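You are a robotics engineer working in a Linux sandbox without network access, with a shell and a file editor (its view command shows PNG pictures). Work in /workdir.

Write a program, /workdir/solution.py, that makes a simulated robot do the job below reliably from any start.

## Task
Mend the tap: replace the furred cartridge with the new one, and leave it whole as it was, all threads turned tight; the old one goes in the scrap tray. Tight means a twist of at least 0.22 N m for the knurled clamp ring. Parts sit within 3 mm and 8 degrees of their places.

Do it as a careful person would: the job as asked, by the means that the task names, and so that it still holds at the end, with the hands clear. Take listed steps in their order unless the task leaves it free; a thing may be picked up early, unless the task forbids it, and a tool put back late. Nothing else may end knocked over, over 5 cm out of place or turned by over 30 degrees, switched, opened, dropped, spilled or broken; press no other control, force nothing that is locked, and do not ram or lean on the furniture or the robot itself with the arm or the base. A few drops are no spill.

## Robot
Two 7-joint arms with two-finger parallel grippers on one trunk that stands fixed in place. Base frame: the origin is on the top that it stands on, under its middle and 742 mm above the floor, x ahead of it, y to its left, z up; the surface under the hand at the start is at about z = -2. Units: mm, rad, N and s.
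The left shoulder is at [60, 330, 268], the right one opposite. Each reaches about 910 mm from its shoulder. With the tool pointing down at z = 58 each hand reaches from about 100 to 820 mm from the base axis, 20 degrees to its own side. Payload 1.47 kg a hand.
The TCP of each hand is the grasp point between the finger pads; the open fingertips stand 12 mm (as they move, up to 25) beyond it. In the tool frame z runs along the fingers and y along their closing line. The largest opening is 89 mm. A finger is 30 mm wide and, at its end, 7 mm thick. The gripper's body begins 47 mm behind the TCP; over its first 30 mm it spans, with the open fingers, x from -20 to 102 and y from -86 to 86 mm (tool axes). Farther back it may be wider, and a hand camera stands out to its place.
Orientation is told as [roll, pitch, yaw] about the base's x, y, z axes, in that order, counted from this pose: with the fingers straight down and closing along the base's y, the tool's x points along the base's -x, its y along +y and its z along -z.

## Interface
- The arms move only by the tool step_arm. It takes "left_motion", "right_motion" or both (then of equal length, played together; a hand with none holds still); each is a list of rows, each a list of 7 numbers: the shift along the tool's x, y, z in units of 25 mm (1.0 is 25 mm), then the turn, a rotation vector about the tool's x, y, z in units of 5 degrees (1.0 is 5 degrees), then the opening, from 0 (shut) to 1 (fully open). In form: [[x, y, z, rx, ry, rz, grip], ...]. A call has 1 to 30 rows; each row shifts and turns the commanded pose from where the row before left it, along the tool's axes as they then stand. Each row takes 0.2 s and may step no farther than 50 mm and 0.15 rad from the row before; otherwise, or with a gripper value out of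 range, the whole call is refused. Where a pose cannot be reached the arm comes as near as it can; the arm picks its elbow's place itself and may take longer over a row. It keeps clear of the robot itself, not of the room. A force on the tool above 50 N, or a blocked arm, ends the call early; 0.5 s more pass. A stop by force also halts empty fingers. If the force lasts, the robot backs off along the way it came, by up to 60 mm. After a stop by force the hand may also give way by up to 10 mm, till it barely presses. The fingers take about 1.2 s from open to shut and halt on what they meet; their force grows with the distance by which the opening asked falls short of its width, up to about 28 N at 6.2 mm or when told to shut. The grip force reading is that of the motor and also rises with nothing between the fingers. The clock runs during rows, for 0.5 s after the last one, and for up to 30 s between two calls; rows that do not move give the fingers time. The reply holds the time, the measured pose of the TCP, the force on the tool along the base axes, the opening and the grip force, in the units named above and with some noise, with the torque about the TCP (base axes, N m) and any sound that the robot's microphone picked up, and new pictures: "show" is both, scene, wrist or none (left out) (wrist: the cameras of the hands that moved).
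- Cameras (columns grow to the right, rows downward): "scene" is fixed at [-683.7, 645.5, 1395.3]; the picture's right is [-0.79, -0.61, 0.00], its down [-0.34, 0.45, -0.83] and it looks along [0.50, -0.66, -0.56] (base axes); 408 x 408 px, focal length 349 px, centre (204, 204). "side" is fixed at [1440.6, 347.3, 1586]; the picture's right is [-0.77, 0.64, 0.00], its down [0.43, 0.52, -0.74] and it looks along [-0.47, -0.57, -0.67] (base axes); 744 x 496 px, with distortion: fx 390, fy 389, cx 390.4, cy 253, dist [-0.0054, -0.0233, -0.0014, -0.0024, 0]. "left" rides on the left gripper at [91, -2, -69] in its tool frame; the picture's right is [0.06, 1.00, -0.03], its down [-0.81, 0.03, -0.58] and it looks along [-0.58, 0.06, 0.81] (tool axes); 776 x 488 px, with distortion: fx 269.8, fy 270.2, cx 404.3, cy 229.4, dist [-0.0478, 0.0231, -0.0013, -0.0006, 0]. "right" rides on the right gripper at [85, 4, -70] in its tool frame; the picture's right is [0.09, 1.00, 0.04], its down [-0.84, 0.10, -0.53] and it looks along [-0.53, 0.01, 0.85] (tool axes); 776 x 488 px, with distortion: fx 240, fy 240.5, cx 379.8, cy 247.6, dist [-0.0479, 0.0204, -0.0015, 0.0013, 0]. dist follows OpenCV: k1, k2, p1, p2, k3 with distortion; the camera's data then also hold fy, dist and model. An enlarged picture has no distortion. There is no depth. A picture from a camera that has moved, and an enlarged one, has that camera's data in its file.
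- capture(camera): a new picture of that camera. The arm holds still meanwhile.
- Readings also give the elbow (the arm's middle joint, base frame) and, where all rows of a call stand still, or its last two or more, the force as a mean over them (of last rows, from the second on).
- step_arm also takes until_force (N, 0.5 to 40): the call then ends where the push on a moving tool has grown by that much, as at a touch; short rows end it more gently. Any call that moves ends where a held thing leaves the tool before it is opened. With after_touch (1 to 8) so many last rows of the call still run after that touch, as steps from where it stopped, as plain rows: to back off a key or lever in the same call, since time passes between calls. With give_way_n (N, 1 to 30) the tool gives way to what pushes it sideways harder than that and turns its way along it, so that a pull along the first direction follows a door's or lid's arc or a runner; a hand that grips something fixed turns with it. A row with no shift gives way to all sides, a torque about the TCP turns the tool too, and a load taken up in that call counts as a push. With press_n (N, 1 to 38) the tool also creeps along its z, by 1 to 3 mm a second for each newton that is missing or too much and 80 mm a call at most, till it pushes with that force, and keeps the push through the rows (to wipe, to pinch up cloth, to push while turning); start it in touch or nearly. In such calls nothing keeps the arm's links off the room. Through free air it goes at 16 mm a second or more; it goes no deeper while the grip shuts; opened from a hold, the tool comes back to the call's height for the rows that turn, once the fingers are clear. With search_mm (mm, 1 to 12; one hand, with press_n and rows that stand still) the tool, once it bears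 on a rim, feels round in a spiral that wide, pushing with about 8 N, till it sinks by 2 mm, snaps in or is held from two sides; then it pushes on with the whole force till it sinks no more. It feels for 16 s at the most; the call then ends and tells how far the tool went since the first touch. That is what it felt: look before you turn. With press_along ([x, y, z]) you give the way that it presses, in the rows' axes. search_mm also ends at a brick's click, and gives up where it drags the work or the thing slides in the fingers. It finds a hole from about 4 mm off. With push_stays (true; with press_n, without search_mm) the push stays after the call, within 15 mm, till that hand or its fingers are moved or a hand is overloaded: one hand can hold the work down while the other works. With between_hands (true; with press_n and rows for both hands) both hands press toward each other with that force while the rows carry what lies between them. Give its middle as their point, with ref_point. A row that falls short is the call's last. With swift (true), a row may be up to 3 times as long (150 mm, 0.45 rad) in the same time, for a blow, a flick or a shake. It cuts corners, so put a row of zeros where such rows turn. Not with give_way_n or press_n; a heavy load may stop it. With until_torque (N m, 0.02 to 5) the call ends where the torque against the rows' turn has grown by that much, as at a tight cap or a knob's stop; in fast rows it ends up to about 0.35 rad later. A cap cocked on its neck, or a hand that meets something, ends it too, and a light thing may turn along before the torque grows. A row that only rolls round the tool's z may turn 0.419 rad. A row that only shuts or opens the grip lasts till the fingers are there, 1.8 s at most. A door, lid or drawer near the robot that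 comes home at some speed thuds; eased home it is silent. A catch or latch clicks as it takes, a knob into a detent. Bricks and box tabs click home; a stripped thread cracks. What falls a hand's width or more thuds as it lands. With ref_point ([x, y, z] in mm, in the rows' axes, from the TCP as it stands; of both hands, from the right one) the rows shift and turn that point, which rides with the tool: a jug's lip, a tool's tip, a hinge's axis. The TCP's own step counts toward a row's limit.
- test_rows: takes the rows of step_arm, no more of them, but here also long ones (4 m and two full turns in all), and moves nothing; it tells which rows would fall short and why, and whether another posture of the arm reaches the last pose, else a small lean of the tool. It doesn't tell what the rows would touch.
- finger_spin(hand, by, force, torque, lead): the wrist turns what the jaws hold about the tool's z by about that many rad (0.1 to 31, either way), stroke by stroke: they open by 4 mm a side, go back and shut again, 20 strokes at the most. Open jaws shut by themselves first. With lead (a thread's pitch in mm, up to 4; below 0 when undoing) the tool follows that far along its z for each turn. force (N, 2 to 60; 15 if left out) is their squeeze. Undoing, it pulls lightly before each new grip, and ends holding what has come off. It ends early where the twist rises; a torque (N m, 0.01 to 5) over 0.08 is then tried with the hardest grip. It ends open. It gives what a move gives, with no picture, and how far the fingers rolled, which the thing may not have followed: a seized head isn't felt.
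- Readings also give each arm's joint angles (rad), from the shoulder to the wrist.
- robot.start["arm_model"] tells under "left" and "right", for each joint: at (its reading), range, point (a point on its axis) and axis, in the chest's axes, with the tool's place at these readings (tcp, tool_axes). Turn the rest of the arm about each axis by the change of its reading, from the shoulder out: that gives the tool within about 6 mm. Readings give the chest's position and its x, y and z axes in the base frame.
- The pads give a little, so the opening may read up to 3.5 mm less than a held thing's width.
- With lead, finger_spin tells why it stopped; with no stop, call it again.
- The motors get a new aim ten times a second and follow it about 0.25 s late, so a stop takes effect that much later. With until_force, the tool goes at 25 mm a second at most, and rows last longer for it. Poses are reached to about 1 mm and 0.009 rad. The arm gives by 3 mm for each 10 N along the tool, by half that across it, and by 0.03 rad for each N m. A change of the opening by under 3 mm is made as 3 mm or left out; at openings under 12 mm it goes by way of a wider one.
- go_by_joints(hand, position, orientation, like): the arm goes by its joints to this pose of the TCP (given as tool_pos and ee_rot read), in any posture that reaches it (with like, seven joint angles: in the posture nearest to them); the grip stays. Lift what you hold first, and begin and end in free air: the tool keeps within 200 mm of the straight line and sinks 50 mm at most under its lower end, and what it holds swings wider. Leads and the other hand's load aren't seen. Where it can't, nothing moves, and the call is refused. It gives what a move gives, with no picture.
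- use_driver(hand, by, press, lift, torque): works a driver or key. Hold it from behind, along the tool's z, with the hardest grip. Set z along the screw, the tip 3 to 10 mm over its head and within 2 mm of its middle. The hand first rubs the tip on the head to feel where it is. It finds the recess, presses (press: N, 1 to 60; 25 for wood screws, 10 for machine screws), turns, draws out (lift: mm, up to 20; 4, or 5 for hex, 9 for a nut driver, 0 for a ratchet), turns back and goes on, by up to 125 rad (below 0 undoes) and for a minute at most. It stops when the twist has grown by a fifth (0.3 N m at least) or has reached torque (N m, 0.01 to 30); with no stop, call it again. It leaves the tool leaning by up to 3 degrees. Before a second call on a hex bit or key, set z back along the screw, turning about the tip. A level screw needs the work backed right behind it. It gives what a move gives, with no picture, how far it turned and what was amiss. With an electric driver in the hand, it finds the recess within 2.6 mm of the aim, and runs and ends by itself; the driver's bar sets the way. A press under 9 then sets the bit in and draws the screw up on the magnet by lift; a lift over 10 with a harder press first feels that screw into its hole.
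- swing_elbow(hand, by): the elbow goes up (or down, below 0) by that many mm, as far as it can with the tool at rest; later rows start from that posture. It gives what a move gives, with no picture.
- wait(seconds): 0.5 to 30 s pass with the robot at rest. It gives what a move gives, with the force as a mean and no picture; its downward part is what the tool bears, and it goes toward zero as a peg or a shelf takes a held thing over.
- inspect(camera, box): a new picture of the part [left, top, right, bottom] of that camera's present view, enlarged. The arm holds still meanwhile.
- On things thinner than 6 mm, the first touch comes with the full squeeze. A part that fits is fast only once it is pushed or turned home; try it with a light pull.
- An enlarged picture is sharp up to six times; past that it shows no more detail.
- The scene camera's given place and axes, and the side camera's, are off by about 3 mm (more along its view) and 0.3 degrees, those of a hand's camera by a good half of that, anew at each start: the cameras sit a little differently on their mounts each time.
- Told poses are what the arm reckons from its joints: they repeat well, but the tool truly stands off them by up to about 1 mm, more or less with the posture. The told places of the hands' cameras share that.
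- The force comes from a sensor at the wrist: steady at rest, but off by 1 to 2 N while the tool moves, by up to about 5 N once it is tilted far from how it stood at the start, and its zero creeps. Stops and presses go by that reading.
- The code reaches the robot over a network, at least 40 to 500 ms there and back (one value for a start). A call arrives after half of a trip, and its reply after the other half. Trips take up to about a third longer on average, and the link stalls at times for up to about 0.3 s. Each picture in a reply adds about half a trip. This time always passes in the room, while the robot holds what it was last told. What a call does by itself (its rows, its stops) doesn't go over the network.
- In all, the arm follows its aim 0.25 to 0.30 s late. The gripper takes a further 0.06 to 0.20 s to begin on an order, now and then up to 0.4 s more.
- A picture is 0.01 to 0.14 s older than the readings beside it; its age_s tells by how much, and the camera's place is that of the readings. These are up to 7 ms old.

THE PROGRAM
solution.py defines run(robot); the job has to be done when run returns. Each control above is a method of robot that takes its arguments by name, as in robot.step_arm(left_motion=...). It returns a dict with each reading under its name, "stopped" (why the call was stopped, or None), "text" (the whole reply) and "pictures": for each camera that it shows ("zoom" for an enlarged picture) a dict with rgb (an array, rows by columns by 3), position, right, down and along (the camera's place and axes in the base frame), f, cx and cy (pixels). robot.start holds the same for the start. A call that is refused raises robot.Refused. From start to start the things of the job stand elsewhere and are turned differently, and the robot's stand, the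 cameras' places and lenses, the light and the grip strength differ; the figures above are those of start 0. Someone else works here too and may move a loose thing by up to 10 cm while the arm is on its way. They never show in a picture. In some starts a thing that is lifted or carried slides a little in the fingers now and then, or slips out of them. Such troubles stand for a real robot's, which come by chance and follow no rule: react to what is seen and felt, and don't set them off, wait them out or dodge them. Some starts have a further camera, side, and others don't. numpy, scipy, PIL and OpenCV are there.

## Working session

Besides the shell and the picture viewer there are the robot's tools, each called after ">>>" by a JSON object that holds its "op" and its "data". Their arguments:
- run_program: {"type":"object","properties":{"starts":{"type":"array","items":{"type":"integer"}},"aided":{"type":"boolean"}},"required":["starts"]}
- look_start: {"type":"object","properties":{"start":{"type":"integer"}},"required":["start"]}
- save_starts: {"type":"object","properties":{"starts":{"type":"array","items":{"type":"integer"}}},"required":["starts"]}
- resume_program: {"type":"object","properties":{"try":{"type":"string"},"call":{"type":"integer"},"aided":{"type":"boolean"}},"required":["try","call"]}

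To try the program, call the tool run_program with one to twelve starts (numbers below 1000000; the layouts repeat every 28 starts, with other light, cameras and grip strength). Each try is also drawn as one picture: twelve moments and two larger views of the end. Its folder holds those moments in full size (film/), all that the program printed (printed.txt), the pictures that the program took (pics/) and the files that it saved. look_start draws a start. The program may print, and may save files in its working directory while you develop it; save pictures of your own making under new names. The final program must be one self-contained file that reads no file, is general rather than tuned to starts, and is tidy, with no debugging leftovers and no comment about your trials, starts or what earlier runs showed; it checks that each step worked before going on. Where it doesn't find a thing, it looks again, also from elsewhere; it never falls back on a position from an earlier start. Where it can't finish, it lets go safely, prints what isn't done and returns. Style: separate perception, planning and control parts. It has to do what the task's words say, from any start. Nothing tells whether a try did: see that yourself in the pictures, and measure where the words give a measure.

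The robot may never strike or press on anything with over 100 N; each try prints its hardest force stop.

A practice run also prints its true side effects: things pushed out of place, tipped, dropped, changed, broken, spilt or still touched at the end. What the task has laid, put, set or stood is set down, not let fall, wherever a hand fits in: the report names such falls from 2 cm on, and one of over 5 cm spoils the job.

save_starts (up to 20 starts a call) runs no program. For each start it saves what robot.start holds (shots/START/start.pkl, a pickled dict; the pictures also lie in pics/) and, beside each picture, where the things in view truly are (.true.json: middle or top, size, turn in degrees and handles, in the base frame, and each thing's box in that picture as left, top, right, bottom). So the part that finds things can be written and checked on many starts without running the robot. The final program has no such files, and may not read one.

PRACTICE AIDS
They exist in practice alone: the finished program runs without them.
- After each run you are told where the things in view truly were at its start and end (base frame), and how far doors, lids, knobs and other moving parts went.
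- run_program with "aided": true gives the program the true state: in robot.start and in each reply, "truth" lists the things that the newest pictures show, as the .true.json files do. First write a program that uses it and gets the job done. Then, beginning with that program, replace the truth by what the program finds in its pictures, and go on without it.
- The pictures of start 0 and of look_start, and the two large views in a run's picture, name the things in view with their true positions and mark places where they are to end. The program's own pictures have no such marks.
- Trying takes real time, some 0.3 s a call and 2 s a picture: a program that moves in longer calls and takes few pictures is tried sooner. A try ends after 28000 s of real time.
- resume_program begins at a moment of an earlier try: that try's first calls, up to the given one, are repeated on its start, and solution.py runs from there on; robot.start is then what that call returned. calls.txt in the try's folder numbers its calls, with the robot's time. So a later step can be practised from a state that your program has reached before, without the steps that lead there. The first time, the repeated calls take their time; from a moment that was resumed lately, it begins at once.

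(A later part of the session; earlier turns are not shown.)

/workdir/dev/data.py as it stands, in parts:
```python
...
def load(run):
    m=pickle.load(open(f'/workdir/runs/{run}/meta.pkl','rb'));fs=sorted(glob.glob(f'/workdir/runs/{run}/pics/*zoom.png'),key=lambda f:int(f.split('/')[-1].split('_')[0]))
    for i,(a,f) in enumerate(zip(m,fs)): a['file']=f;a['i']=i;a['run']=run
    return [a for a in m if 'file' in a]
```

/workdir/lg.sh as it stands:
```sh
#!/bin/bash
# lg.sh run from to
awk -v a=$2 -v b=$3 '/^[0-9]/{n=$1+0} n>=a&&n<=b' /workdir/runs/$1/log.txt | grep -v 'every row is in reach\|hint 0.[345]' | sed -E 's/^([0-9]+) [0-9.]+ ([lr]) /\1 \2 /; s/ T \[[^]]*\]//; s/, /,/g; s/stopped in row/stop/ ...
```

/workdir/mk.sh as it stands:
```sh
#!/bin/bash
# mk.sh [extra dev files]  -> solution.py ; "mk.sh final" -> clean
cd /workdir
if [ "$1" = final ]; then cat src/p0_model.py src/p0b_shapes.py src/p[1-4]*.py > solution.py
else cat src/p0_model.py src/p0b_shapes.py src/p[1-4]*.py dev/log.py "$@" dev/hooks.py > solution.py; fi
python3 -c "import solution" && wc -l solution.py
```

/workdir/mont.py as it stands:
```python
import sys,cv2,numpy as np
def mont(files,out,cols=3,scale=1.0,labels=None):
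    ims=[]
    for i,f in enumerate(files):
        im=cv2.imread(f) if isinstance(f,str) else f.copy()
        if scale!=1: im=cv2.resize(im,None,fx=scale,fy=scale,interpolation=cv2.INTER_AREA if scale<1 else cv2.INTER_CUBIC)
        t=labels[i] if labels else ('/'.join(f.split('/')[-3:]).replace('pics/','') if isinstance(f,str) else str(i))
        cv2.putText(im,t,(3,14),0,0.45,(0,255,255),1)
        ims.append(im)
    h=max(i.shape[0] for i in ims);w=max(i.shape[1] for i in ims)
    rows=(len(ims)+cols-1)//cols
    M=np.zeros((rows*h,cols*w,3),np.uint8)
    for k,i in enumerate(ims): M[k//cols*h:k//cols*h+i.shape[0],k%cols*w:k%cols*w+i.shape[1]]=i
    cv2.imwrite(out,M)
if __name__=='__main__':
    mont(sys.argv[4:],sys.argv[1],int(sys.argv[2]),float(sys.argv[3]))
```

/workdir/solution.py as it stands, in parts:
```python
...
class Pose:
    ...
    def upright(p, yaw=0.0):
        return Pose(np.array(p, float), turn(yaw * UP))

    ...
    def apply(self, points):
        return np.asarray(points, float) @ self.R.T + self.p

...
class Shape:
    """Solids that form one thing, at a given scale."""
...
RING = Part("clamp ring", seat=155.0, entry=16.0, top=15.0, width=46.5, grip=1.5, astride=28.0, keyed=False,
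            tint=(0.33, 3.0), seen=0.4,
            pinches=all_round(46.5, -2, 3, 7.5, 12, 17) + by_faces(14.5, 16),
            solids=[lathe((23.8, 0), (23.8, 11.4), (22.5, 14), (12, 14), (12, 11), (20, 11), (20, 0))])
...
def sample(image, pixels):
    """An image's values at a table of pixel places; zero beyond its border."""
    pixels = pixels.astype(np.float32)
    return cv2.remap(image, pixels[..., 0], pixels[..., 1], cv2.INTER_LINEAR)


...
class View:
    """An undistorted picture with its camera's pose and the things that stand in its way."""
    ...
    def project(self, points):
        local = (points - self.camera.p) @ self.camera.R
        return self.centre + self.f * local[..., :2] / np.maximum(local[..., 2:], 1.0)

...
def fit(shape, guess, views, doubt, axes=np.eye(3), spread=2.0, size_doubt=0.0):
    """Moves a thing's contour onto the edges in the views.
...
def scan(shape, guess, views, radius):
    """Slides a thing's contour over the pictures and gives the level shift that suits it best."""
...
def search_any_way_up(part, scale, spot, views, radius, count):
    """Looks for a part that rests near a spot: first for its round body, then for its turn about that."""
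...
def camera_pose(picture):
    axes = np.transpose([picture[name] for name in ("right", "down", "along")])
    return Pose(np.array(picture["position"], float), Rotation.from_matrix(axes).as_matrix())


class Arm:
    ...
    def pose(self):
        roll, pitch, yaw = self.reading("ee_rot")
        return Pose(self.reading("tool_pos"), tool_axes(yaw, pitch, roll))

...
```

```bash
cd /workdir && cat src/p1_vision.py
```

```text
# ======================================================================================
# Perception
# ======================================================================================

CELL = 3.0
PLAN = np.stack(np.meshgrid(np.arange(-100, 850, CELL), np.arange(-950, 950, CELL), 0.0, indexing="ij"), -1)[:, :, 0]


def cells(points):
    index = np.rint((points[..., :2] - PLAN[0, 0, :2]) / CELL).astype(int)
    return index[..., 0].clip(0, PLAN.shape[0] - 1), index[..., 1].clip(0, PLAN.shape[1] - 1)


def footprint(points):
    """The cells of the plan that lie between the points."""
    hull = cv2.convexHull(np.rint((points[:, 1::-1] - PLAN[0, 0, 1::-1]) / CELL).astype(np.int32))
    return cv2.fillConvexPoly(np.zeros(PLAN.shape[:2], np.uint8), hull, 1) > 0


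def sample(image, pixels):
    """An image's values at a table of pixel places; zero beyond its border."""
    pixels = pixels.astype(np.float32)
    return cv2.remap(image, pixels[..., 0], pixels[..., 1], cv2.INTER_LINEAR)


def blur(image, sigma):
    return cv2.GaussianBlur(image, (0, 0), sigma)


def gradients(lab):
    return [cv2.Sobel(blur(lab, 0.8), -1, dx, 1 - dx, scale=1 / 8) for dx in (1, 0)]


def edge_strength(gx, gy, nx, ny):
    """How much the colour changes along a normal, and not across it."""
    along, across = (np.sqrt(np.einsum("...c,...c", g, g)) for g in (gx * nx + gy * ny, gy * nx - gx * ny))
    return along, np.maximum(along - 1.5 * across, 0)


class View:
    """An undistorted picture with its camera's pose and the things that stand in its way."""

    def __init__(self, picture, camera, tool, cover):
        self.rgb, self.f = np.ascontiguousarray(picture["rgb"]), picture["f"]
        self.centre = np.array([picture["cx"], picture["cy"]]) - 0.5
        self.camera, self.tool, self.cover = camera, tool, cover
        self.maps = {}

    @cached_property
    def lab(self):
        return cv2.cvtColor(self.rgb.astype(np.float32) / 255, cv2.COLOR_RGB2Lab)

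    @cached_property
    def gradients(self):
        return gradients(self.lab)

    def project(self, points):
        local = (points - self.camera.p) @ self.camera.R
        return self.centre + self.f * local[..., :2] / np.maximum(local[..., 2:], 1.0)

    def pixels_per_mm(self, point):
        return self.f / max((point - self.camera.p) @ self.camera.R[:, 2], 50.0)

    def shows(self, points):
        pixels = self.project(points)
        shown = np.all((pixels > 3) & (pixels < np.array(self.rgb.shape[1::-1]) - 4), axis=-1)
        for shape, pose in self.cover:
            shown[shown] = ~shape.hides(pose, points[shown], self.camera.p)
        return shown

    def contour(self, shape, pose, every=1, entire=False):
        """The visible contour of a thing, or its entire one: points in the room, their pixels and normals."""
        points, tangents = shape.contour(pose, self.camera.p, every)
        shown = slice(None) if entire else self.shows(pose.apply(points))
        points, ahead = pose.apply(points[shown]), pose.apply((points + tangents)[shown])
        pixels = self.project(points)
        return points, pixels, unit(self.project(ahead) - pixels)[:, ::-1] * (1, -1)

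    def edges_near(self, pixels, normals, spread):
        """For each contour pixel, how far off along its normal an edge lies, and how surely."""
        reach = math.ceil(2.5 * spread) + 1
        steps = np.arange(-reach, reach + 1)
        places = pixels[:, None] + steps[:, None] * normals[:, None]
        change, clean = edge_strength(*(sample(g, places) for g in self.gradients), *normals.T[..., None, None])
        left, middle, right = change[:, :-2], change[:, 1:-1], change[:, 2:]
        peak = (middle > left) & (middle >= right)
        offset = steps[1:-1] + peak * (right - left) / np.maximum(4 * middle - 2 * left - 2 * right, 1e-6)
        strength = clean[:, 1:-1] ** 2
        weight = peak * strength / (strength + 1.0) * np.exp(-0.5 * (offset / spread) ** 2)
        return (weight ** 2 * offset).sum(axis=1) / ((weight ** 2).sum(axis=1) + 1e-9), weight.max(axis=1)

    def on_edges(self, shape, pose, mm):
        """The normals along a thing's contour, and how surely each of them lies about that near to an edge."""
        _, pixels, normals = self.contour(shape, pose, every=2, entire=True)
        return normals, self.edges_near(pixels, normals, max(1.0, mm * self.pixels_per_mm(pose.p)))[1]

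    def support(self, shape, pose, mm=1.5):
        return self.on_edges(shape, pose, mm)[1].mean()

    def evenness(self, shape, pose):
        """1 if a thing's contour finds edges in all directions alike, 0 if it finds only parallel ones."""
        normals, weight = self.on_edges(shape, pose, 0.5)
        return linalg.eigvalsh(normals.T * weight @ normals, normals.T @ normals)[0] / max(weight.mean(), 1e-3)

    def tint(self, points):
        colours = sample(self.rgb, self.project(points)[None])[0] + 8.0
        return np.median(np.log(colours[:, 1] / colours[:, 2]))

    def edge_maps(self, shrink):
        """For eight directions, how much more edge each place has than its surroundings."""
        if shrink not in self.maps:
            gx, gy = gradients(cv2.resize(self.lab, None, fx=1 / shrink, fy=1 / shrink, interpolation=cv2.INTER_AREA))
            maps = []
            for angle in np.arange(8) * math.pi / 8:
                strength = edge_strength(gx, gy, math.cos(angle), math.sin(angle))[1]
                near = blur(cv2.dilate(strength / (strength + 1.5), np.ones((3, 3))), 0.8)
                maps.append(np.pad(near - 0.7 * blur(near, 8), 1))
            self.maps[shrink] = np.array(maps)
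        return self.maps[shrink]


@dataclass
class Sighting:
    score: float
    pose: Pose
    scale: float = 1.0


def ranked(sightings):
    return sorted(sightings, key=lambda sighting: -sighting.score)


def best_of(sightings):
    return max(sightings, key=lambda sighting: sighting.score, default=Sighting(0.0, Pose.upright(0 * UP)))


def fit(shape, guess, views, doubt, axes=np.eye(3), spread=2.0, size_doubt=0.0):
    """Moves a thing's contour onto the edges in the views.

    doubt tells how far the guess may be off along and about the axes. The score is the share of
    the contour that lies on edges.
    """
    pose, change, score, scale = guess, np.zeros(7), 0.0, shape.scale
    prior = np.diag(1 / np.maximum([*doubt, size_doubt], 1e-6) ** 2)
    for mm in (*np.geomspace(spread, 0.35, 10), 0.35):
        matrix, pull, support = prior.copy(), -prior @ change, []
        for view in views:
            points, pixels, normals = view.contour(shape, pose)
            if len(points) < 15:
                continue
            tolerance = max(1.0, mm * view.pixels_per_mm(points.mean(axis=0)))
            offset, weight = view.edges_near(pixels, normals, tolerance)
            moves = [*axes.T, *(np.cross(axis, points - pose.p) for axis in axes.T), points - pose.p]
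            slopes = np.array([((view.project(points + m / 1e3) - pixels) * normals).sum(axis=1) for m in moves]) * 1e3
            matrix += slopes * weight @ slopes.T / tolerance ** 2
            pull += slopes * weight @ offset / tolerance ** 2
            support.extend(weight)
        change += np.linalg.solve(matrix, pull)
        pose = Pose(guess.p + axes @ change[:3], turn(axes @ change[3:6]) @ guess.R)
        shape = Shape(shape.solids, scale * (1 + change[6]))
        score = sum(support) / max(len(support), 80)
    return Sighting(score, pose, shape.scale)


def scan(shape, guess, views, radius):
    """Slides a thing's contour over the pictures and gives the level shift that suits it best."""
    span = np.linspace(-radius, radius, 41)
    shifts, total = np.stack(np.meshgrid(span, span, 0.0), -1)[:, :, 0], np.zeros((41, 41))
    for view in views:
        points, pixels, normals = view.contour(shape, guess, every=2, entire=radius > 20)
        if len(points) < 25:
            return Sighting(0.0, guess)
        middle = np.median(points, axis=0)
        density = view.pixels_per_mm(middle)
        shrink, stride = max(1, round(density / 1.2)), 1 + (radius > 20)
        maps = view.edge_maps(shrink)
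        reach = math.ceil(1.2 * radius * density / shrink / stride)
        steps = stride * np.arange(-reach, reach + 1)
        columns, rows = np.rint((pixels.T + 0.5) / shrink + 0.5).astype(int)[..., None] + steps
        directions = np.rint(np.arctan2(normals[:, 1], normals[:, 0]) * 8 / math.pi).astype(int) % 8
        scores = maps[directions[:, None, None], rows.clip(0, maps.shape[1] - 1)[:, :, None],
                      columns.clip(0, maps.shape[2] - 1)[:, None]].sum(axis=0) / (len(points) + 20)
        total += sample(scores, reach + (view.project(middle + shifts) - view.project(middle)) / shrink / stride)
    return Sighting(total.max(), Pose(guess.p + shifts.reshape(-1, 3)[total.argmax()], guess.R), shape.scale)


def search(shape, guesses, view, radius, doubt, axes=np.eye(3), count=4):
    """Looks for a thing around the guesses and fits the likeliest finds."""
    rough = ranked(scan(shape, guess, [view], radius) for guess in guesses)
    return best_of(fit(shape, s.pose, [view], doubt, axes) for s in rough[:count])


def ways_up(part):
    """Orientations all round in which a part may come to rest."""
    turns = (turn(math.acos(rise) * heading(i * GOLDEN_ANGLE)) for i, rise in enumerate(np.linspace(1, -1, 240)))
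    return filter(part.may_rest, turns)


def search_any_way_up(part, scale, spot, views, radius, count):
    """Looks for a part that rests near a spot: first for its round body, then for its turn about that."""
    body, whole = Shape(part.solids[:1] if part.keyed else part.solids, scale), Shape(part.solids, scale)
    middle = body.points.mean(axis=0)

    def fitted(shape, guess):
        """A find counts for less if it is much hidden, floats or sinks, has a wrong colour or is mere lines."""
        found = fit(shape, guess, views, (5, 5, 1, 0.2, 0.2, 0.2))
        shown = np.mean([view.shows(view.contour(shape, found.pose, 3, True)[0]).mean() for view in views])
        gap = abs(found.pose.apply(body.points)[:, 2].min() - spot[2])
        tint = np.mean([view.tint(found.pose.apply(0.8 * body.points[::5] + 0.2 * middle)) for view in views])
        trust = min(shown / 0.8, 1) * np.interp(gap, (3, 12), (1, 0.75)) * (part.tint[0] < tint < part.tint[1])
        trust *= min(0.3 + np.mean([view.evenness(shape, found.pose) for view in views]), 1)
        return Sighting(found.score * trust * part.may_rest(found.pose.R), found.pose)

    guesses = [Pose(spot - at_height(R @ middle, (body.points @ R[2]).min()), R) for R in ways_up(part)]
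    rough = [scan(body, guess, views, radius) for guess in guesses]
    found = ranked(fitted(body, s.pose) for s in [rough[0], rough[-1], *ranked(rough[1:-1])[:count]])
    end_for_end = Pose(np.ptp(body.points[:, 2]) * UP, TOOL_DOWN)
    found = ranked(found + [fitted(body, s.pose @ end_for_end) for s in found[:count // 4]])
    if not part.keyed or found[0].score < 0.25:
        return found[0]
    turns = [max((s.pose @ Pose.upright(0 * UP, i * math.pi / 45) for i in range(90)),
                 key=lambda pose: sum(view.support(whole, pose) for view in views)) for s in found[:1 + count // 2]]
    fits = [fitted(whole, pose) for pose in turns]
    return best_of(Sighting(min(s.score, 0.1 + np.mean([view.support(body, s.pose, 0.35) for view in views])), s.pose)
                   for s in fits)


def from_above(view, z):
    """The picture as a plan of the level z, in log colours, and where it shows that level."""
    image, eye = sample(view.rgb.astype(np.float32) + 8, view.project(PLAN + z * UP)), view.camera.p
    shown = image[..., 0] > 7.9
    for rays in (points - eye for shape, pose in view.cover for points in shape.pieces(pose)):
        shown &= ~footprint(eye + rays * (z - eye[2]) / np.minimum(rays[:, 2:], -10))
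    return np.log(np.maximum(image, 8)), ndimage.minimum_filter(shown, 7)


def table_top(views, z):
    """The cells of the plan where two views show the same grain at the table's level."""
    grains = []
    for view in views:
        image, shown = from_above(view, z)
        tint = image[..., 2] - image[..., 0]
        grain = blur(tint, 1.2) - blur(tint, 4)
        grains.append(shown * grain / np.sqrt(blur(grain ** 2, 3) + 1e-6))
    alike = np.max([blur(a * b, 7) / np.sqrt(blur(a * a, 7) * blur(b * b, 7) + 0.02)
                    for a, b in itertools.combinations(grains, 2)], axis=0)
    labels, _ = ndimage.label(alike > 0.65)
    return labels == np.bincount(labels.flat, minlength=2)[1:].argmax() + 1


def greyness(image):
    return np.clip(image[..., 2] - image[..., 0], 0.05, 0.35)


def redness(image):
    return np.clip(image[..., 0] - image[..., 1], 0.15, 0.55)


def blueness(image):
    return (np.clip(image[..., 2] - image[..., 0], 0.8, 1.3) - 0.8) * (image[..., 2] > -0.5)


def oddness(image):
    """How much a place differs from the table by its colour or by sharp edges."""
    grey = image.mean(axis=-1)
    return np.clip(np.linalg.norm(image - grey[..., None], axis=-1) + 1.5 * abs(grey - blur(grey, 1.5)), 0.1, 0.32)


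def patches(views, top, z, tint, size, count=1):
    """Rectangles at the level z over the table top that stand out from it by a tint, the plainest first."""
    zone = footprint(PLAN[top])
    level, weight = np.zeros((2, *top.shape), np.float32)
    for view in views:
        image, shown = from_above(view, z)
        if np.any(shown & top):
            level += shown * tint(image - np.median(image[shown & top], axis=0))
            weight += shown
    span = np.arange(-(max(size) // CELL), max(size) // CELL + 1) * CELL
    yaws = np.arange(0, math.pi, 0.06) if size[0] != size[1] else [0.0]
    scores = []
    for yaw in yaws:
        x, y, _ = np.tensordot(turn(-yaw * UP)[:, :2], np.meshgrid(span, span, indexing="ij"), 1)
        beyond = np.maximum(abs(x) - size[0] / 2, abs(y) - size[1] / 2)
        means, shares = [], []
        for kernel in (beyond < 0, (beyond > 0) & (beyond < 25)):
            total, share = (cv2.filter2D(a, -1, kernel / kernel.sum()) for a in (level, weight))
            means.append(total / np.maximum(share, 1e-3))
            shares.append(share)
        scores.append((means[0] - means[1]) * (np.minimum(*shares) > 0.5) * zone)
    score, turned, found = np.max(scores, axis=0), np.argmax(scores, axis=0), []
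    for _ in range(count):
        cell = np.unravel_index(score.argmax(), score.shape)
        found.append(Sighting(score[cell], Pose.upright(PLAN[cell] + z * UP, yaws[turned[cell]])))
        score[np.linalg.norm(PLAN - PLAN[cell], axis=-1) < 30 + min(size) / 2] = 0
    return found


def find_tap(views, top, parts):
    """The tap's pose and size, from its grey plate and then its whole contour."""
    def near(p):
        return sorted(views, key=lambda view: apart(view.camera.p, p))[:3]

    rough = []
    for patch in patches(views, top, PLATE_TOP, greyness, PLATE_SIZE, 6):
        for yaw, scale in itertools.product((patch.pose.yaw, patch.pose.yaw + math.pi), np.arange(0.87, 1.2, 0.035)):
            guess = Pose.upright(at_height(patch.pose.p - PLATE_MIDDLE * scale * heading(yaw), 0), yaw)
            rough.append(scan(tap_shape(parts, scale), guess, near(guess.p), 20))
    fits = [fit(tap_shape(parts, s.scale), s.pose, near(s.pose.p), (15, 15, 8, 0, 0, 0.1), spread=8, size_doubt=0.05)
            for s in ranked(rough)[:3] if s.score > 0.62]
    return best_of(fits) if fits else None


def find_tray(views, top, table):
    found, = patches(views, top, table + 0.8 * TRAY_RIM, redness, TRAY_SIZE)
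    return Pose(at_height(found.pose.p, table + TRAY_FLOOR), found.pose.R) if found.score > 0.1 else None


def find_new_cartridge(views, top, table):
    found, = patches(views, top, table + 40, blueness, (30, 30))
    return found.pose.p if found.score > 0.08 else None


def calibrate(shape, views, poses, top, touched):
    """Finds how the camera truly sits on the hand, with the tap's pose and size.

    poses tells where each view saw the tap; the point on its axis at the height top was felt at
    the height touched. A turn of the camera about the upright would look like one of the tap, so
    none is allowed. Gives the camera's correction and a sighting of the tap.
    """
    points = [pose.inverse().apply(view.contour(shape, pose, 5)[0]) for view, pose in zip(views, poses)]
    seen = [(view.camera.inverse() @ pose).apply(p) for view, pose, p in zip(views, poses, points)]

    def unpack(x):
        return Pose(x[:3], turn(x[3:6] / 1e3)), poses[0] @ Pose(x[6:9], turn(x[9:12] / 1e3)), 1 + x[12] / 1e3

    def misses(x):
        correction, tap, growth = unpack(x)
        rows = [x[:3] / 3, x[3:6] / 4, [views[0].camera.R[2] @ x[3:6] / 0.2], tap.R[:2, 2] / 0.003,
                [(tap.apply(growth * top * UP)[2] - touched) / 0.1]]
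        for view, p, target in zip(views, points, seen):
            local = ((view.camera @ correction).inverse() @ tap).apply(growth * p)
            rows.append(((local[:, :2] / local[:, 2:] - target[:, :2] / target[:, 2:]) / 0.003).ravel())
        return np.concatenate(rows)

    correction, tap, growth = unpack(optimize.least_squares(misses, np.zeros(13), loss="soft_l1").x)
    return correction, Sighting(1.0, tap, shape.scale * growth)
```

```bash
cd /workdir && python3 mont.py m.png 4 0.42 runs/056_start1035/pics/{364,368,370,380,383,387,390,397}_zoom.png runs/057_start1043/pics/{291,296,298,309,314,316,420,427}_zoom.png
```

```text
(no output)
```

View /workdir/m.png

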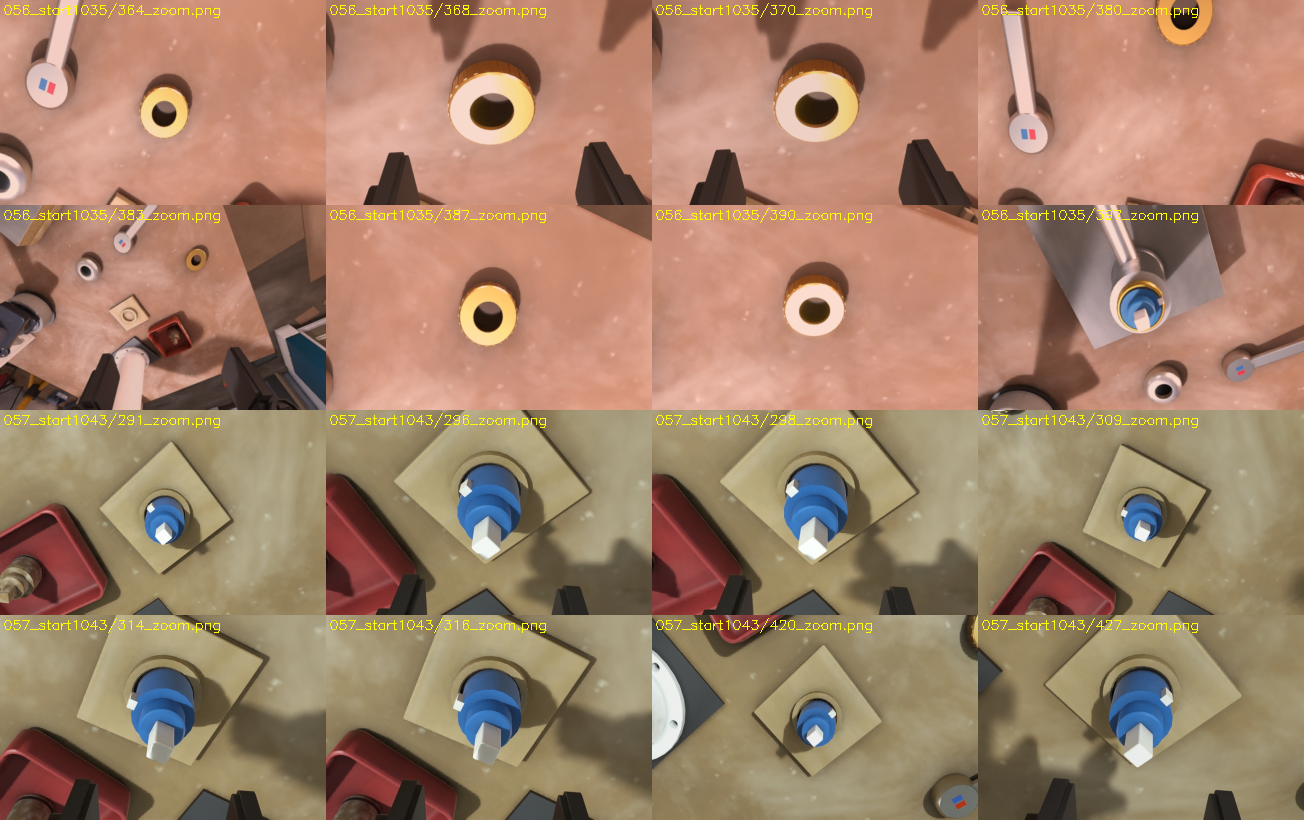

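```bash
cd /workdir && ls dev && cat > /tmp/t35.py <<'E'
import sys,json
sys.path.insert(0,'/workdir')
from solution import *
from PIL import Image
def V(run,n):
    d=json.load(open(f'runs/{run}/pics/{n}_zoom.json'));d['rgb']=np.array(Image.open(f'runs/{run}/pics/{n}_zoom.png').convert('RGB'))
    return View(d,camera_pose(d),None,[])
views=[V('056_start1035',n) for n in (387,390)]
sh=Shape(RING.solids,0.975)
g=Pose.upright((419,-204,-8))
s=scan(sh,g,views,20);f=fit(sh,s.pose,views,(5,5,1,.2,.2,.2));print(f.score,f.pose.p)
m=sh.points.mean(0)
for v in views+[V('056_start1035',383)]:
    c=sample(v.rgb,v.project(f.pose.apply(0.8*sh.points[::5]+0.2*m))[None])[0]+8.
    print(np.percentile(np.log(c[:,1]/c[:,2]),[10,25,50,75,90]).round(2))
print(search_any_way_up(RING,0.975,g.p,views,36,8).score)
E
python3 /tmp/t35.py; ./mk.sh
```

```text
D.pkl
base.py
bundle.py
corr.pkl
corr_b.pkl
data.py
dropdata.py
drops.py
e1.py
e10.py
e11.py
e2.py
e3.py
e4.py
e5.py
e6.py
e7.py
e8.py
e9.py
elb.py
exp.py
final_043.py
final_053.py
hooks.py
jd.py
lay.py
log.py
mkres.py
mkres2.py
scores.py
shapes0.py
stat1.py
stat2.py
sub.py
t1.py
t10.py
t11.py
t12.py
t13.py
t14.py
t15.py
t16.py
t17.py
t18.py
t19.py
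t1b.py
t2.py
t20.py
t21.py
t22.py
t23.py
t24.py
t25.py
t3.py
t30.py
t31.py
t32.py
t33.py
t34.py
t35.py
t36.py
t37.py
t4.py
t5.py
t6.py
t7.py
t8.py
t9.py
traypic.py
tw.py
vis.py
x1.py
x2.py
x3.py
x4.py
x5.py
x6.py
x7.py
0.7561108032667396 [ 419.31567548 -204.95738822   -4.83327257]
[0.29 0.36 0.47 0.54 0.56]
[0.06 0.06 0.06 0.25 0.9 ]
[0.55 0.61 0.62 0.63 0.64]
0.0
2085 solution.py
```

>>> {"op": "run_program", "data": {"starts": [1043,1037], "aided": true}}

```text
start 1043: the program ran to its end; ended at 1138 s after 628 calls; force stops 0; side effects: none; picture: runs/058_start1043/film.png
truly, at the start (base frame, mm): mixer tap middle [269.0, -180.0, 85.0], turned -4.0 degrees; new cartridge middle [216.0, 200.0, 45.0], turned 93.0 degrees; tap dome middle [197.0, -175.0, 174.0], turned -4.0 degrees; tap lever middle [239.0, -178.0, 211.0], turned -4.0 degrees; scrap tray top [251.0, 352.0, 1.0], turned -101.0 degrees
truly, at the end (base frame, mm): mixer tap middle [268.0, -180.0, 85.0], turned -4.0 degrees; new cartridge middle [196.0, -177.0, 173.0], turned -3.0 degrees; tap dome middle [196.0, -175.0, 174.0], turned -3.0 degrees; tap lever middle [238.0, -178.0, 211.0], turned -4.0 degrees; furred cartridge middle [257.0, 364.0, 37.0], turned 140.0 degrees; scrap tray top [251.0, 352.0, 1.0], turned -101.0 degrees
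[311] the part left the fingers
[323] found new cartridge tilt 0 z -3
[414] the part left the fingers
[426] found clamp ring tilt 1 z -2
[512] The clamp ring is turned tight with 0.60 N m.
[623] The tap is mended.
[628] real 1223 cpu 135

start 1037: the program ran to its end; ended at 1012 s after 557 calls; force stops 0; side effects: none; picture: runs/058_start1037/film.png
truly, at the start (base frame, mm): mixer tap middle [322.0, -257.0, 86.0], turned -84.0 degrees; new cartridge middle [197.0, 98.0, 45.0], turned -15.0 degrees; tap dome middle [314.0, -184.0, 178.0], turned -84.0 degrees; tap lever middle [319.0, -227.0, 216.0], turned -84.0 degrees; scrap tray top [211.0, 266.0, -1.0], turned -107.0 degrees; cartridge stand middle [197.0, 99.0, 6.0], turned -87.0 degrees
truly, at the end (base frame, mm): mixer tap middle [322.0, -257.0, 86.0], turned -84.0 degrees; new cartridge middle [313.0, -184.0, 177.0], turned -84.0 degrees; tap dome middle [314.0, -184.0, 178.0], turned -85.0 degrees; tap lever middle [318.0, -227.0, 216.0], turned -84.0 degrees; furred cartridge middle [210.0, 237.0, 36.0], turned -45.0 degrees; scrap tray top [211.0, 266.0, -1.0], turned -107.0 degrees
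[177] the part left the fingers
[432] The clamp ring is turned tight with 0.45 N m.
[552] The tap is mended.
[557] real 1090 cpu 55
```

```bash
cd /workdir && ./mk.sh final; grep "corr\|survey\|measure_tap\|see_close\|see_loose\|close_on" runs/058_start1043/log.txt | cut -c1-150 | head -30; ./lg.sh 058_start1043 268 290 140; echo; awk '$1>=262 && $1<=300' runs/057_start1043/calls.txt | awk '{printf "%s:%s:%s ", $1,$2,substr($4,1,4)}'; python3 mont.py m.png 4 0.42 runs/056_start1037/pics/{107,111,112,113,119,120,121,127}_zoom.png
```

```text
1996 solution.py
# > survey 
6 PIC 0 left survey  rt 9
8 PIC 1 left survey  rt 11
10 PIC 2 left survey  rt 13
17 PIC 3 right survey  rt 20
19 PIC 4 right survey  rt 22
21 PIC 5 right survey  rt 23
# < survey  0.65 err [1.0, -1.3, -0.2] yaw 0.4 t 0.0/0 s 1.063
# > measure_tap 
# < measure_tap  0.70 err [-1.1, 0.5, -0.1] yaw 0.4 t 0.1/0 s 1.061
# corr [-1.67  1.24  1.68] [0.9 0.6 0.4] right s 1.061 z -2.7
# > close_on lever right 0.02 w45 pitch 0 room 22.0 way [0. 0. 1.]
# < close_on lever 0.91 err [-0.2, 0.4, -0.6] yaw 0.5 t 0.0/0
76 PIC 15 right see_loose lever rt 138
# < see_loose lever 0.86 err [-0.1, 1.5, 1.0] yaw 0.4 t 0.5/0
# > close_on dome right 0.00 w57 pitch 0 room 22.0 way [0. 0. 1.]
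# < close_on dome 0.75 err [-0.5, -0.1, -0.2] yaw 0.0 t 0.0/0
103 PIC 18 right see_loose dome rt 186
# < see_loose dome 0.75 err [-0.7, 1.0, 0.8] yaw -0.0 t 0.4/0
# > close_on clamp ring right 0.00 w49 pitch 0 room 22.0 way [0. 0. 1.]
# < close_on clamp ring 0.81 err [-0.2, 0.7, 0.2] yaw -0.0 t 0.0/0
185 PIC 21 right see_loose clamp ring rt 416
# < see_loose clamp ring 0.82 err [-0.8, -0.3, -0.8] yaw 0.0 t 0.7/0
# > close_on furred cartridge right 0.00 w24 pitch 0 room 22.0 way [0. 0. 1.]
# < close_on furred cartridge 0.64 err [-0.3, 0.0, -0.6] yaw -0.8 t 0.0/0
217 PIC 24 right see_loose furred cartridge rt 463
# < see_loose furred cartridge 0.62 err [-0.3, -0.2, -1.6] yaw 0.6 t 0.2/0
220 PIC 25 right see_loose furred cartridge rt 467
# < see_loose furred cartridge 0.62 err [-0.1, -0.1, -1.6] yaw 0.9 t 0.3/0
230 PIC 26 left see_close furred cartridge rt 482
268 PIC 36 left see_close new cartridge rt 554
269 r wait [330.2,-659.6,430.4] [-0.1,0.1,129.3] F [0.2,-0.4,0.2] w 88.9 0.0 el 564 j-0.1,-0.2,-0.7 {'seconds': 0.5} 
270 PIC 37 left see_close new cartridge rt 556
# < see_close new cartridge 0.67 err [-0.8,-2.0,3.7] yaw -0.2 t 0.0/0
# > close_on new cartridge left 0.43 w35 pitch 11 room 22.0 way [-0. -0.  1.]
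271 l 3 [217.1,195.4,111.6] [0.2,-11.3,137.8] F [-0.3,-0.5,0.0] w 56.8 0.0 el 512 j1.3,-0.7,-0.6  
272 l 3 [215.9,195.2,111.5] [0.2,-11.3,137.8] F [-0.4,-0.5,0.0] w 56.8 0.0 el 513 j1.3,-0.7,-0.6  
273 l 3 [216.6,195.3,111.5] [-0.2,-11.0,137.9] F [-0.1,-0.5,0.0] w 56.8 0.0 el 513 j1.3,-0.7,-0.6  
274 l 14 [216.8,195.9,56.4] [-0.2,-11.2,138.0] F [-0.4,-0.8,0.1] w 56.8 0.0 el 541 j1.3,-0.5,-0.7 {'until_force': 7} 
275 l 3 [216.9,195.8,56.5] [-0.2,-11.2,138.0] F [-0.3,-1.0,0.8] w 35.6 27.7 el 541 j1.3,-0.5,-0.7  
276 l 3 [216.9,195.8,56.5] [-0.2,-11.2,138.0] F [-0.3,-0.7,0.6] w 35.6 28.1 el 541 j1.3,-0.5,-0.7  
# < close_on new cartridge 0.67 err [-0.8,-2.0,3.7] yaw -0.2 t 0.0/0
277 l 6 [216.4,195.7,76.3] [-0.2,-11.2,138.0] F [-0.1,-0.5,-0.4] w 35.6 28.2 el 529 j1.3,-0.6,-0.7  
# > park new cartridge
279 l 12 [177.1,57.9,101.0] [0.0,-11.3,179.9] F [-0.3,-0.6,-0.5] w 35.6 27.6 el 559 j1.5,-0.3,-0.5  
280 l 8 [176.6,58.0,75.4] [0.0,-11.3,180.0] F [-0.2,-0.3,-0.4] w 35.6 28.1 el 563 j1.6,-0.3,-0.5 {'until_force': 5.0} 
# > set_down new cartridge
281 PIC 38 left see_held new cartridge rt 572
# < see_held new cartridge 0.67 err [2.1,-2.4,3.9] yaw 0.0 t 0.6/0 hold [  5.7   2.6 -20.7]
282 l 2 [175.1,60.9,59.9] [-0.2,-10.6,180.0] F [-0.3,-0.4,-0.2] w 35.6 28.0 el 563 j1.6,-0.2,-0.5  
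283 l 18 [176.3,60.6,44.5] [-0.2,-10.7,180.0] F [-0.3,-0.2,0.8] w 35.6 27.9 el 563 j1.6,-0.1,-0.5 {'until_force': 3.5} stop 9 (left hand): ;
284 l 3 [176.2,60.6,44.5] [-0.2,-10.7,180.0] F [-0.4,-0.7,0.3] w 57.2 0.0 el 563 j1.6,-0.1,-0.5  
285 l 3 [176.2,60.4,94.6] [-0.1,-10.6,180.0] F [-0.1,-0.6,0.3] w 57.2 0.1 el 560 j1.5,-0.3,-0.5  
287 l 18 [173.2,57.5,307.3] [-0.2,-0.3,112.8] F [-0.3,-0.5,0.3] w 57.2 0.1 el 522 j1.8,-0.7,-0.4  
288 l 3 [173.2,57.5,307.2] [-0.2,-0.3,112.9] F [-0.2,-0.5,0.1] w 88.9 0.1 el 522 j1.8,-0.7,-0.4  
289 PIC 39 left see_loose new cartridge rt 582
# < see_loose new cartridge 0.70 err [-2.5,-0.2,2.8] yaw 0.3 t 0.3/0
# > pick new cartridge right 0.06 w24 pitch 0 room 22.0 way [0. 0. 1.]
290 l 1 [172.8,58.2,329.9] [-0.2,-0.3,112.8] F [-0.2,-0.5,0.1] w 88.9 0.1 el 522 j1.8,-0.7,-0.4  

262:501.0:step 263:502.8:step 264:504.6:step 265:506.2:step 266:507.4:step 267:507.6:test 268:510.2:step 269:512.0:step 270:512.1:insp 271:521.1:test 272:523.9:step 273:525.0:wait 274:525.1:insp 275:526.4:wait 276:526.5:insp 277:527.9:step 278:531.3:step 279:533.5:step 280:535.3:step 281:537.1:step 282:539.0:step 283:540.2:step 284:540.4:test 285:543.9:step 286:545.5:step 287:545.6:insp 288:554.9:test 289:557.7:step 290:558.8:wait 291:558.9:insp 292:560.2:wait 293:560.3:insp 294:561.7:step 295:565.1:step 296:567.1:step 297:569.1:step 298:570.9:step 299:572.9:step 300:574.2:step 
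```

View /workdir/m.png

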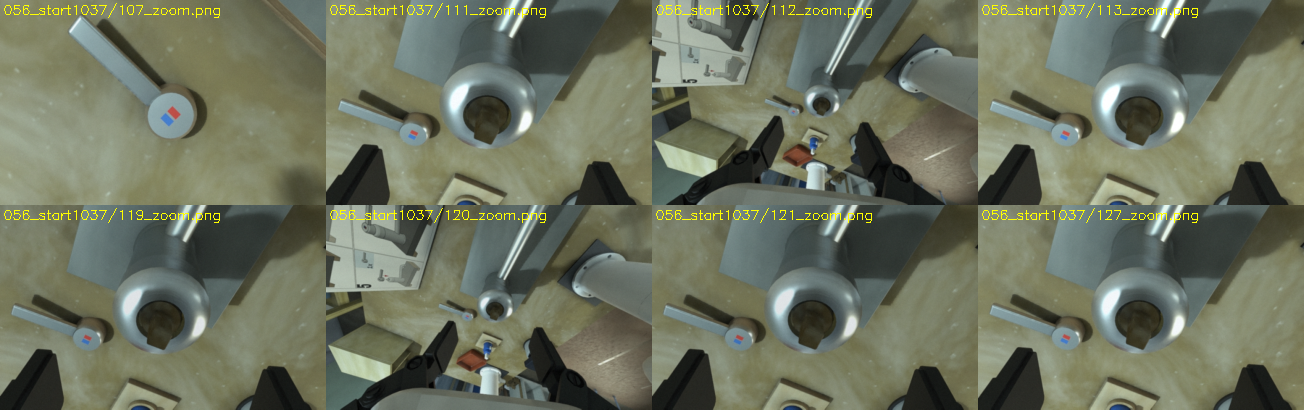

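```bash
cd /workdir && cat > solution.py <<'E'
def run(robot):
    s = robot.start
    print({k: s[k] for k in ("left_tool_pos", "left_ee_rot", "left_width", "left_gripper_force", "left_ft_force")})
    robot.capture(camera="left")
E
python3 - <<'E'
import glob,re,collections,numpy as np
d=collections.defaultdict(list)
for f in sorted(glob.glob('/workdir/runs/0[3-5]*/log.txt')):
    L=open(f).read().split('\n')
    for i,l in enumerate(L):
        m=re.match(r'# < see_tap (.*?) ?(\d\.\d\d) err',l)
        if m:
            nx=re.match(r'# < see_on_tap (.*?) \d',L[i+1])
            d[('held '+m[1] if m[1] else 'unsure '+nx[1] if nx else 'other')].append((float(m[2]),f.split('/')[-2]))
for k,v in d.items():
    v.sort();print(k,len(v),np.percentile([a for a,_ in v],[1,5,25,50]).round(2),v[:4])
E
```

```text
other 792 [0.52 0.57 0.68 0.72] [(0.46, '031_start287'), (0.47, '038_start322'), (0.47, '042_start343'), (0.47, '058_start1037')]
unsure lever 140 [0.45 0.5  0.57 0.6 ] [(0.45, '042_start343'), (0.45, '044_start371'), (0.46, '042_start343'), (0.47, '040_start1')]
unsure dome 135 [0.41 0.45 0.52 0.57] [(0.41, '040_start1'), (0.41, '051_start393'), (0.41, '058_start1037'), (0.43, '044_start365')]
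unsure clamp ring 125 [0.47 0.51 0.57 0.61] [(0.44, '044_start371'), (0.47, '046_start383'), (0.49, '038_start322'), (0.5, '031_start287')]
unsure furred cartridge 78 [0.65 0.66 0.69 0.72] [(0.64, '045_start379'), (0.65, '038_start317'), (0.65, '058_start1037'), (0.66, '041_start331')]
held new cartridge 45 [0.66 0.68 0.74 0.76] [(0.66, '031_start287'), (0.67, '042_start343'), (0.68, '038_start315'), (0.68, '038_start322')]
unsure new cartridge 44 [0.64 0.66 0.7  0.72] [(0.63, '031_start287'), (0.65, '042_start343'), (0.66, '042_start344'), (0.67, '042_start342')]
held clamp ring 44 [0.47 0.49 0.55 0.6 ] [(0.46, '031_start280'), (0.49, '038_start315'), (0.49, '038_start318'), (0.51, '058_start1043')]
held dome 46 [0.54 0.58 0.62 0.65] [(0.54, '042_start347'), (0.55, '058_start1037'), (0.58, '031_start280'), (0.58, '041_start339')]
held lever 44 [0.45 0.48 0.51 0.54] [(0.43, '058_start1037'), (0.48, '038_start317'), (0.48, '038_start324'), (0.49, '038_start325')]
```

>>> {"op": "resume_program", "data": {"try": "057_start1043", "call": 279}}

```text
start 1043: the program ran to its end; ended at 534 s after 1 calls; force stops 0; side effects: tp cartridge is still touched; picture: runs/059_start1043/film.png
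truly, at the start (base frame, mm): mixer tap middle [269.0, -180.0, 85.0], turned -4.0 degrees; new cartridge middle [216.0, 200.0, 45.0], turned 93.0 degrees; tap dome middle [197.0, -175.0, 174.0], turned -4.0 degrees; tap lever middle [239.0, -178.0, 211.0], turned -4.0 degrees; scrap tray top [251.0, 352.0, 1.0], turned -101.0 degrees
truly, at the end (base frame, mm): mixer tap middle [268.0, -180.0, 85.0], turned -3.0 degrees; new cartridge middle [213.0, 199.0, 45.0], turned 117.0 degrees; knurled clamp ring middle [383.0, 163.0, 5.0], turned -92.0 degrees; tap dome middle [300.0, -425.0, 12.0], turned -89.0 degrees; tap lever middle [320.0, 37.0, 15.0], turned 0.0 degrees; furred cartridge middle [258.0, 360.0, 37.0], turned 136.0 degrees; scrap tray top [251.0, 352.0, 1.0], turned -101.0 degrees; cartridge stand middle [213.0, 199.0, 7.0], turned -87.0 degrees; scrap tray middle [251.0, 352.0, 14.0], turned -101.0 degrees
{'left_tool_pos': [212.1, 197.5, 85.7], 'left_ee_rot': [0.002, 0.004, 2.016], 'left_width': 10.3, 'left_gripper_force': 27.6, 'left_ft_force': [0.2, -0.2, 1.1]}
```

```bash
cd /workdir && ./mk.sh final && python3 - <<'E'
import glob,re,collections,numpy as np
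d=collections.defaultdict(list)
for f in sorted(glob.glob('/workdir/runs/0[3-5]*/log.txt')):
    for l in open(f):
        m=re.match(r'# < (see_on_tap|see_held|see_close|see_loose) (.*?) (\d\.\d\d) err',l)
        if m: d[m[1]+' '+m[2]].append(float(m[3]))
for k,v in sorted(d.items()):
    v.sort();print(k,len(v),v[:4],np.percentile(v,[5,50]).round(2))
E
cat dev/dropdata.py | head -50; cat dev/sub.py; sed -n 1,125p src/p0b_shapes.py | grep -n "def points" -A8
```

```text
1996 solution.py
see_close clamp ring 39 [0.57, 0.69, 0.71, 0.71] [0.71 0.82]
see_close dome 28 [0.5, 0.66, 0.66, 0.68] [0.66 0.77]
see_close furred cartridge 52 [0.41, 0.45, 0.47, 0.48] [0.48 0.7 ]
see_close lever 70 [0.44, 0.48, 0.52, 0.58] [0.63 0.83]
see_close new cartridge 6 [0.67, 0.73, 0.77, 0.77] [0.68 0.77]
see_held clamp ring 112 [0.73, 0.75, 0.77, 0.78] [0.78 0.85]
see_held dome 125 [0.53, 0.64, 0.65, 0.65] [0.69 0.76]
see_held furred cartridge 99 [0.52, 0.57, 0.6, 0.61] [0.64 0.73]
see_held lever 132 [0.59, 0.67, 0.69, 0.7] [0.75 0.86]
see_held new cartridge 58 [0.67, 0.67, 0.67, 0.7] [0.7 0.8]
see_loose clamp ring 139 [0.59, 0.59, 0.6, 0.6] [0.61 0.76]
see_loose dome 129 [0.62, 0.64, 0.64, 0.65] [0.66 0.78]
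see_loose furred cartridge 156 [0.45, 0.46, 0.46, 0.47] [0.48 0.62]
see_loose lever 182 [0.59, 0.66, 0.67, 0.7] [0.71 0.8 ]
see_loose new cartridge 56 [0.6, 0.61, 0.62, 0.62] [0.62 0.69]
see_on_tap clamp ring 125 [0.71, 0.74, 0.75, 0.76] [0.77 0.84]
see_on_tap dome 135 [0.64, 0.66, 0.66, 0.66] [0.68 0.74]
see_on_tap furred cartridge 78 [0.52, 0.53, 0.54, 0.55] [0.56 0.64]
see_on_tap lever 139 [0.78, 0.81, 0.81, 0.82] [0.83 0.87]
see_on_tap new cartridge 44 [0.66, 0.66, 0.67, 0.68] [0.67 0.75]

def dev_run(robot):
    import pickle
    rng=np.random.default_rng(int(abs(robot.start['left_tool_pos'][0]*10+robot.start['pictures']['left']['f']*1000)))
    job=Job(robot);job.attempt(job.survey);job.attempt(job.measure_tap);sc=job.scene
    for part in (LEVER,DOME,RING,OLD,NEW):
        try:
            if part is NEW: job.pick(NEW,Planner(sc,NEW).grasps(NEW,job.see_loose(NEW) or sc.loose[NEW],SHOULDER)[0]) if sc.loose.update({NEW:job.see_loose(NEW) or sc.loose[NEW]}) is None else 0
            else: job.draw_off(part)
            arm=job.arm;pl=Planner(sc)
            place=pl.parking_place(part,job.hold,arm.hand,arm.p,job.fitter)
            goal=(place@job.hold.inverse()).lifted(35) if part is not NEW else (sc.seat(NEW)@job.hold.inverse()).lifted(70)
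            if part is NEW and arm.hand!=job.fitter: goal=(place@job.hold.inverse()).lifted(150)
            way=pl.route(arm.hand,arm.pose,goal,job.hold.apply(sc.shape(part).points[::10]))
            mode='flip' if part not in(OLD,NEW) and rng.random()<0.5 else 'real'
            if mode=='real':
                arm.aim=arm.pose;rows=arm.rows_through(way,30.0);k=int(rng.integers(0,max(1,len(rows)-5)))
                rows=rows[:k]+[r[:6]+[0.9] for r in rows[k:k+6]]
                arm.held_width=None;arm.opening=0.9;arm.send(rows)
            else:
                job.travel(goal.lifted(150));o=outward(arm.hand,goal.p)
                arm.go(Pose(goal.p+130*UP,turn(rng.uniform(1.5,1.9)*heading(o-math.pi/2))@tool_axes(o)))
                arm.set_jaws(89)
            job.held=None;arm.wait(2)
        except Trouble as e:
            mode='trouble';print(part.name,e);job.let_go()
        arm=job.arm;sc.loose.pop(part,None)
        centre=at_height(arm.p,sc.table);robot.tag='wide';n=len(robot.meta);job.look_down(centre,220)
        nm={LEVER:'tap lever',DOME:'tap dome',RING:'knurled clamp ring',OLD:'furred cartridge',NEW:'new cartridge'}[part]
        t=robot.seen.get(nm)
        for cam in ('scene','side'):
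            if not t and cam in robot.start['pictures']:
                robot.take(robot.r.capture(camera=cam));t=robot.seen.get(nm)
        if not t: print(part.name,mode,'unseen');continue
        spot=at_height(t['centre'],max(t['foot_top_z'][0],sc.table))
        print(part.name,mode,'tilt',t['tilt'],'z',round(spot[2]-sc.table),'d',round(apart(spot,centre)))
        views=[];robot.tag='close'
        try:
            for _ in range(2): views.append(job.look_down(spot+15*UP,115 if part is LEVER else 75,views))
        except Trouble as e: print(e);continue
        pickle.dump(dict(part=part.name,pic=n,centre=centre,spot=spot,truth=t,tap=(sc.tap.p,sc.tap.R),scale=sc.scale,tray=(sc.tray.p,sc.tray.R),stand=sc.stand,fitted=[p.name for p in sc.fitted],loose={p.name:(q.p,q.R) for p,q in sc.loose.items()}),open('drops.pkl','ab'))
        if spot[2]>120: print('on tap');return
        sc.loose[part]=Pose.upright(spot-(39*heading(math.radians(t['yaw'])) if part is LEVER else 0),math.radians(t['yaw']))
def sub(f,a,b):
    f='/workdir/src/'+{'0':'p0_model.py','s':'p0b_shapes.py','1':'p1_vision.py','2':'p2_plan.py','3':'p3_control.py','4':'p4_job.py'}[f] if len(f)==1 else f
    s=open(f).read();assert s.count(a)==1,(f,a,s.count(a));open(f,'w').write(s.replace(a,b))
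def cut(f,a,b,new):
    f='/workdir/src/'+{'0':'p0_model.py','s':'p0b_shapes.py','1':'p1_vision.py','2':'p2_plan.py','3':'p3_control.py','4':'p4_job.py'}[f]
    s=open(f).read();i=s.index(a);j=s.index(b,i) if b else len(s);open(f,'w').write(s[:i]+new+s[j:])
```

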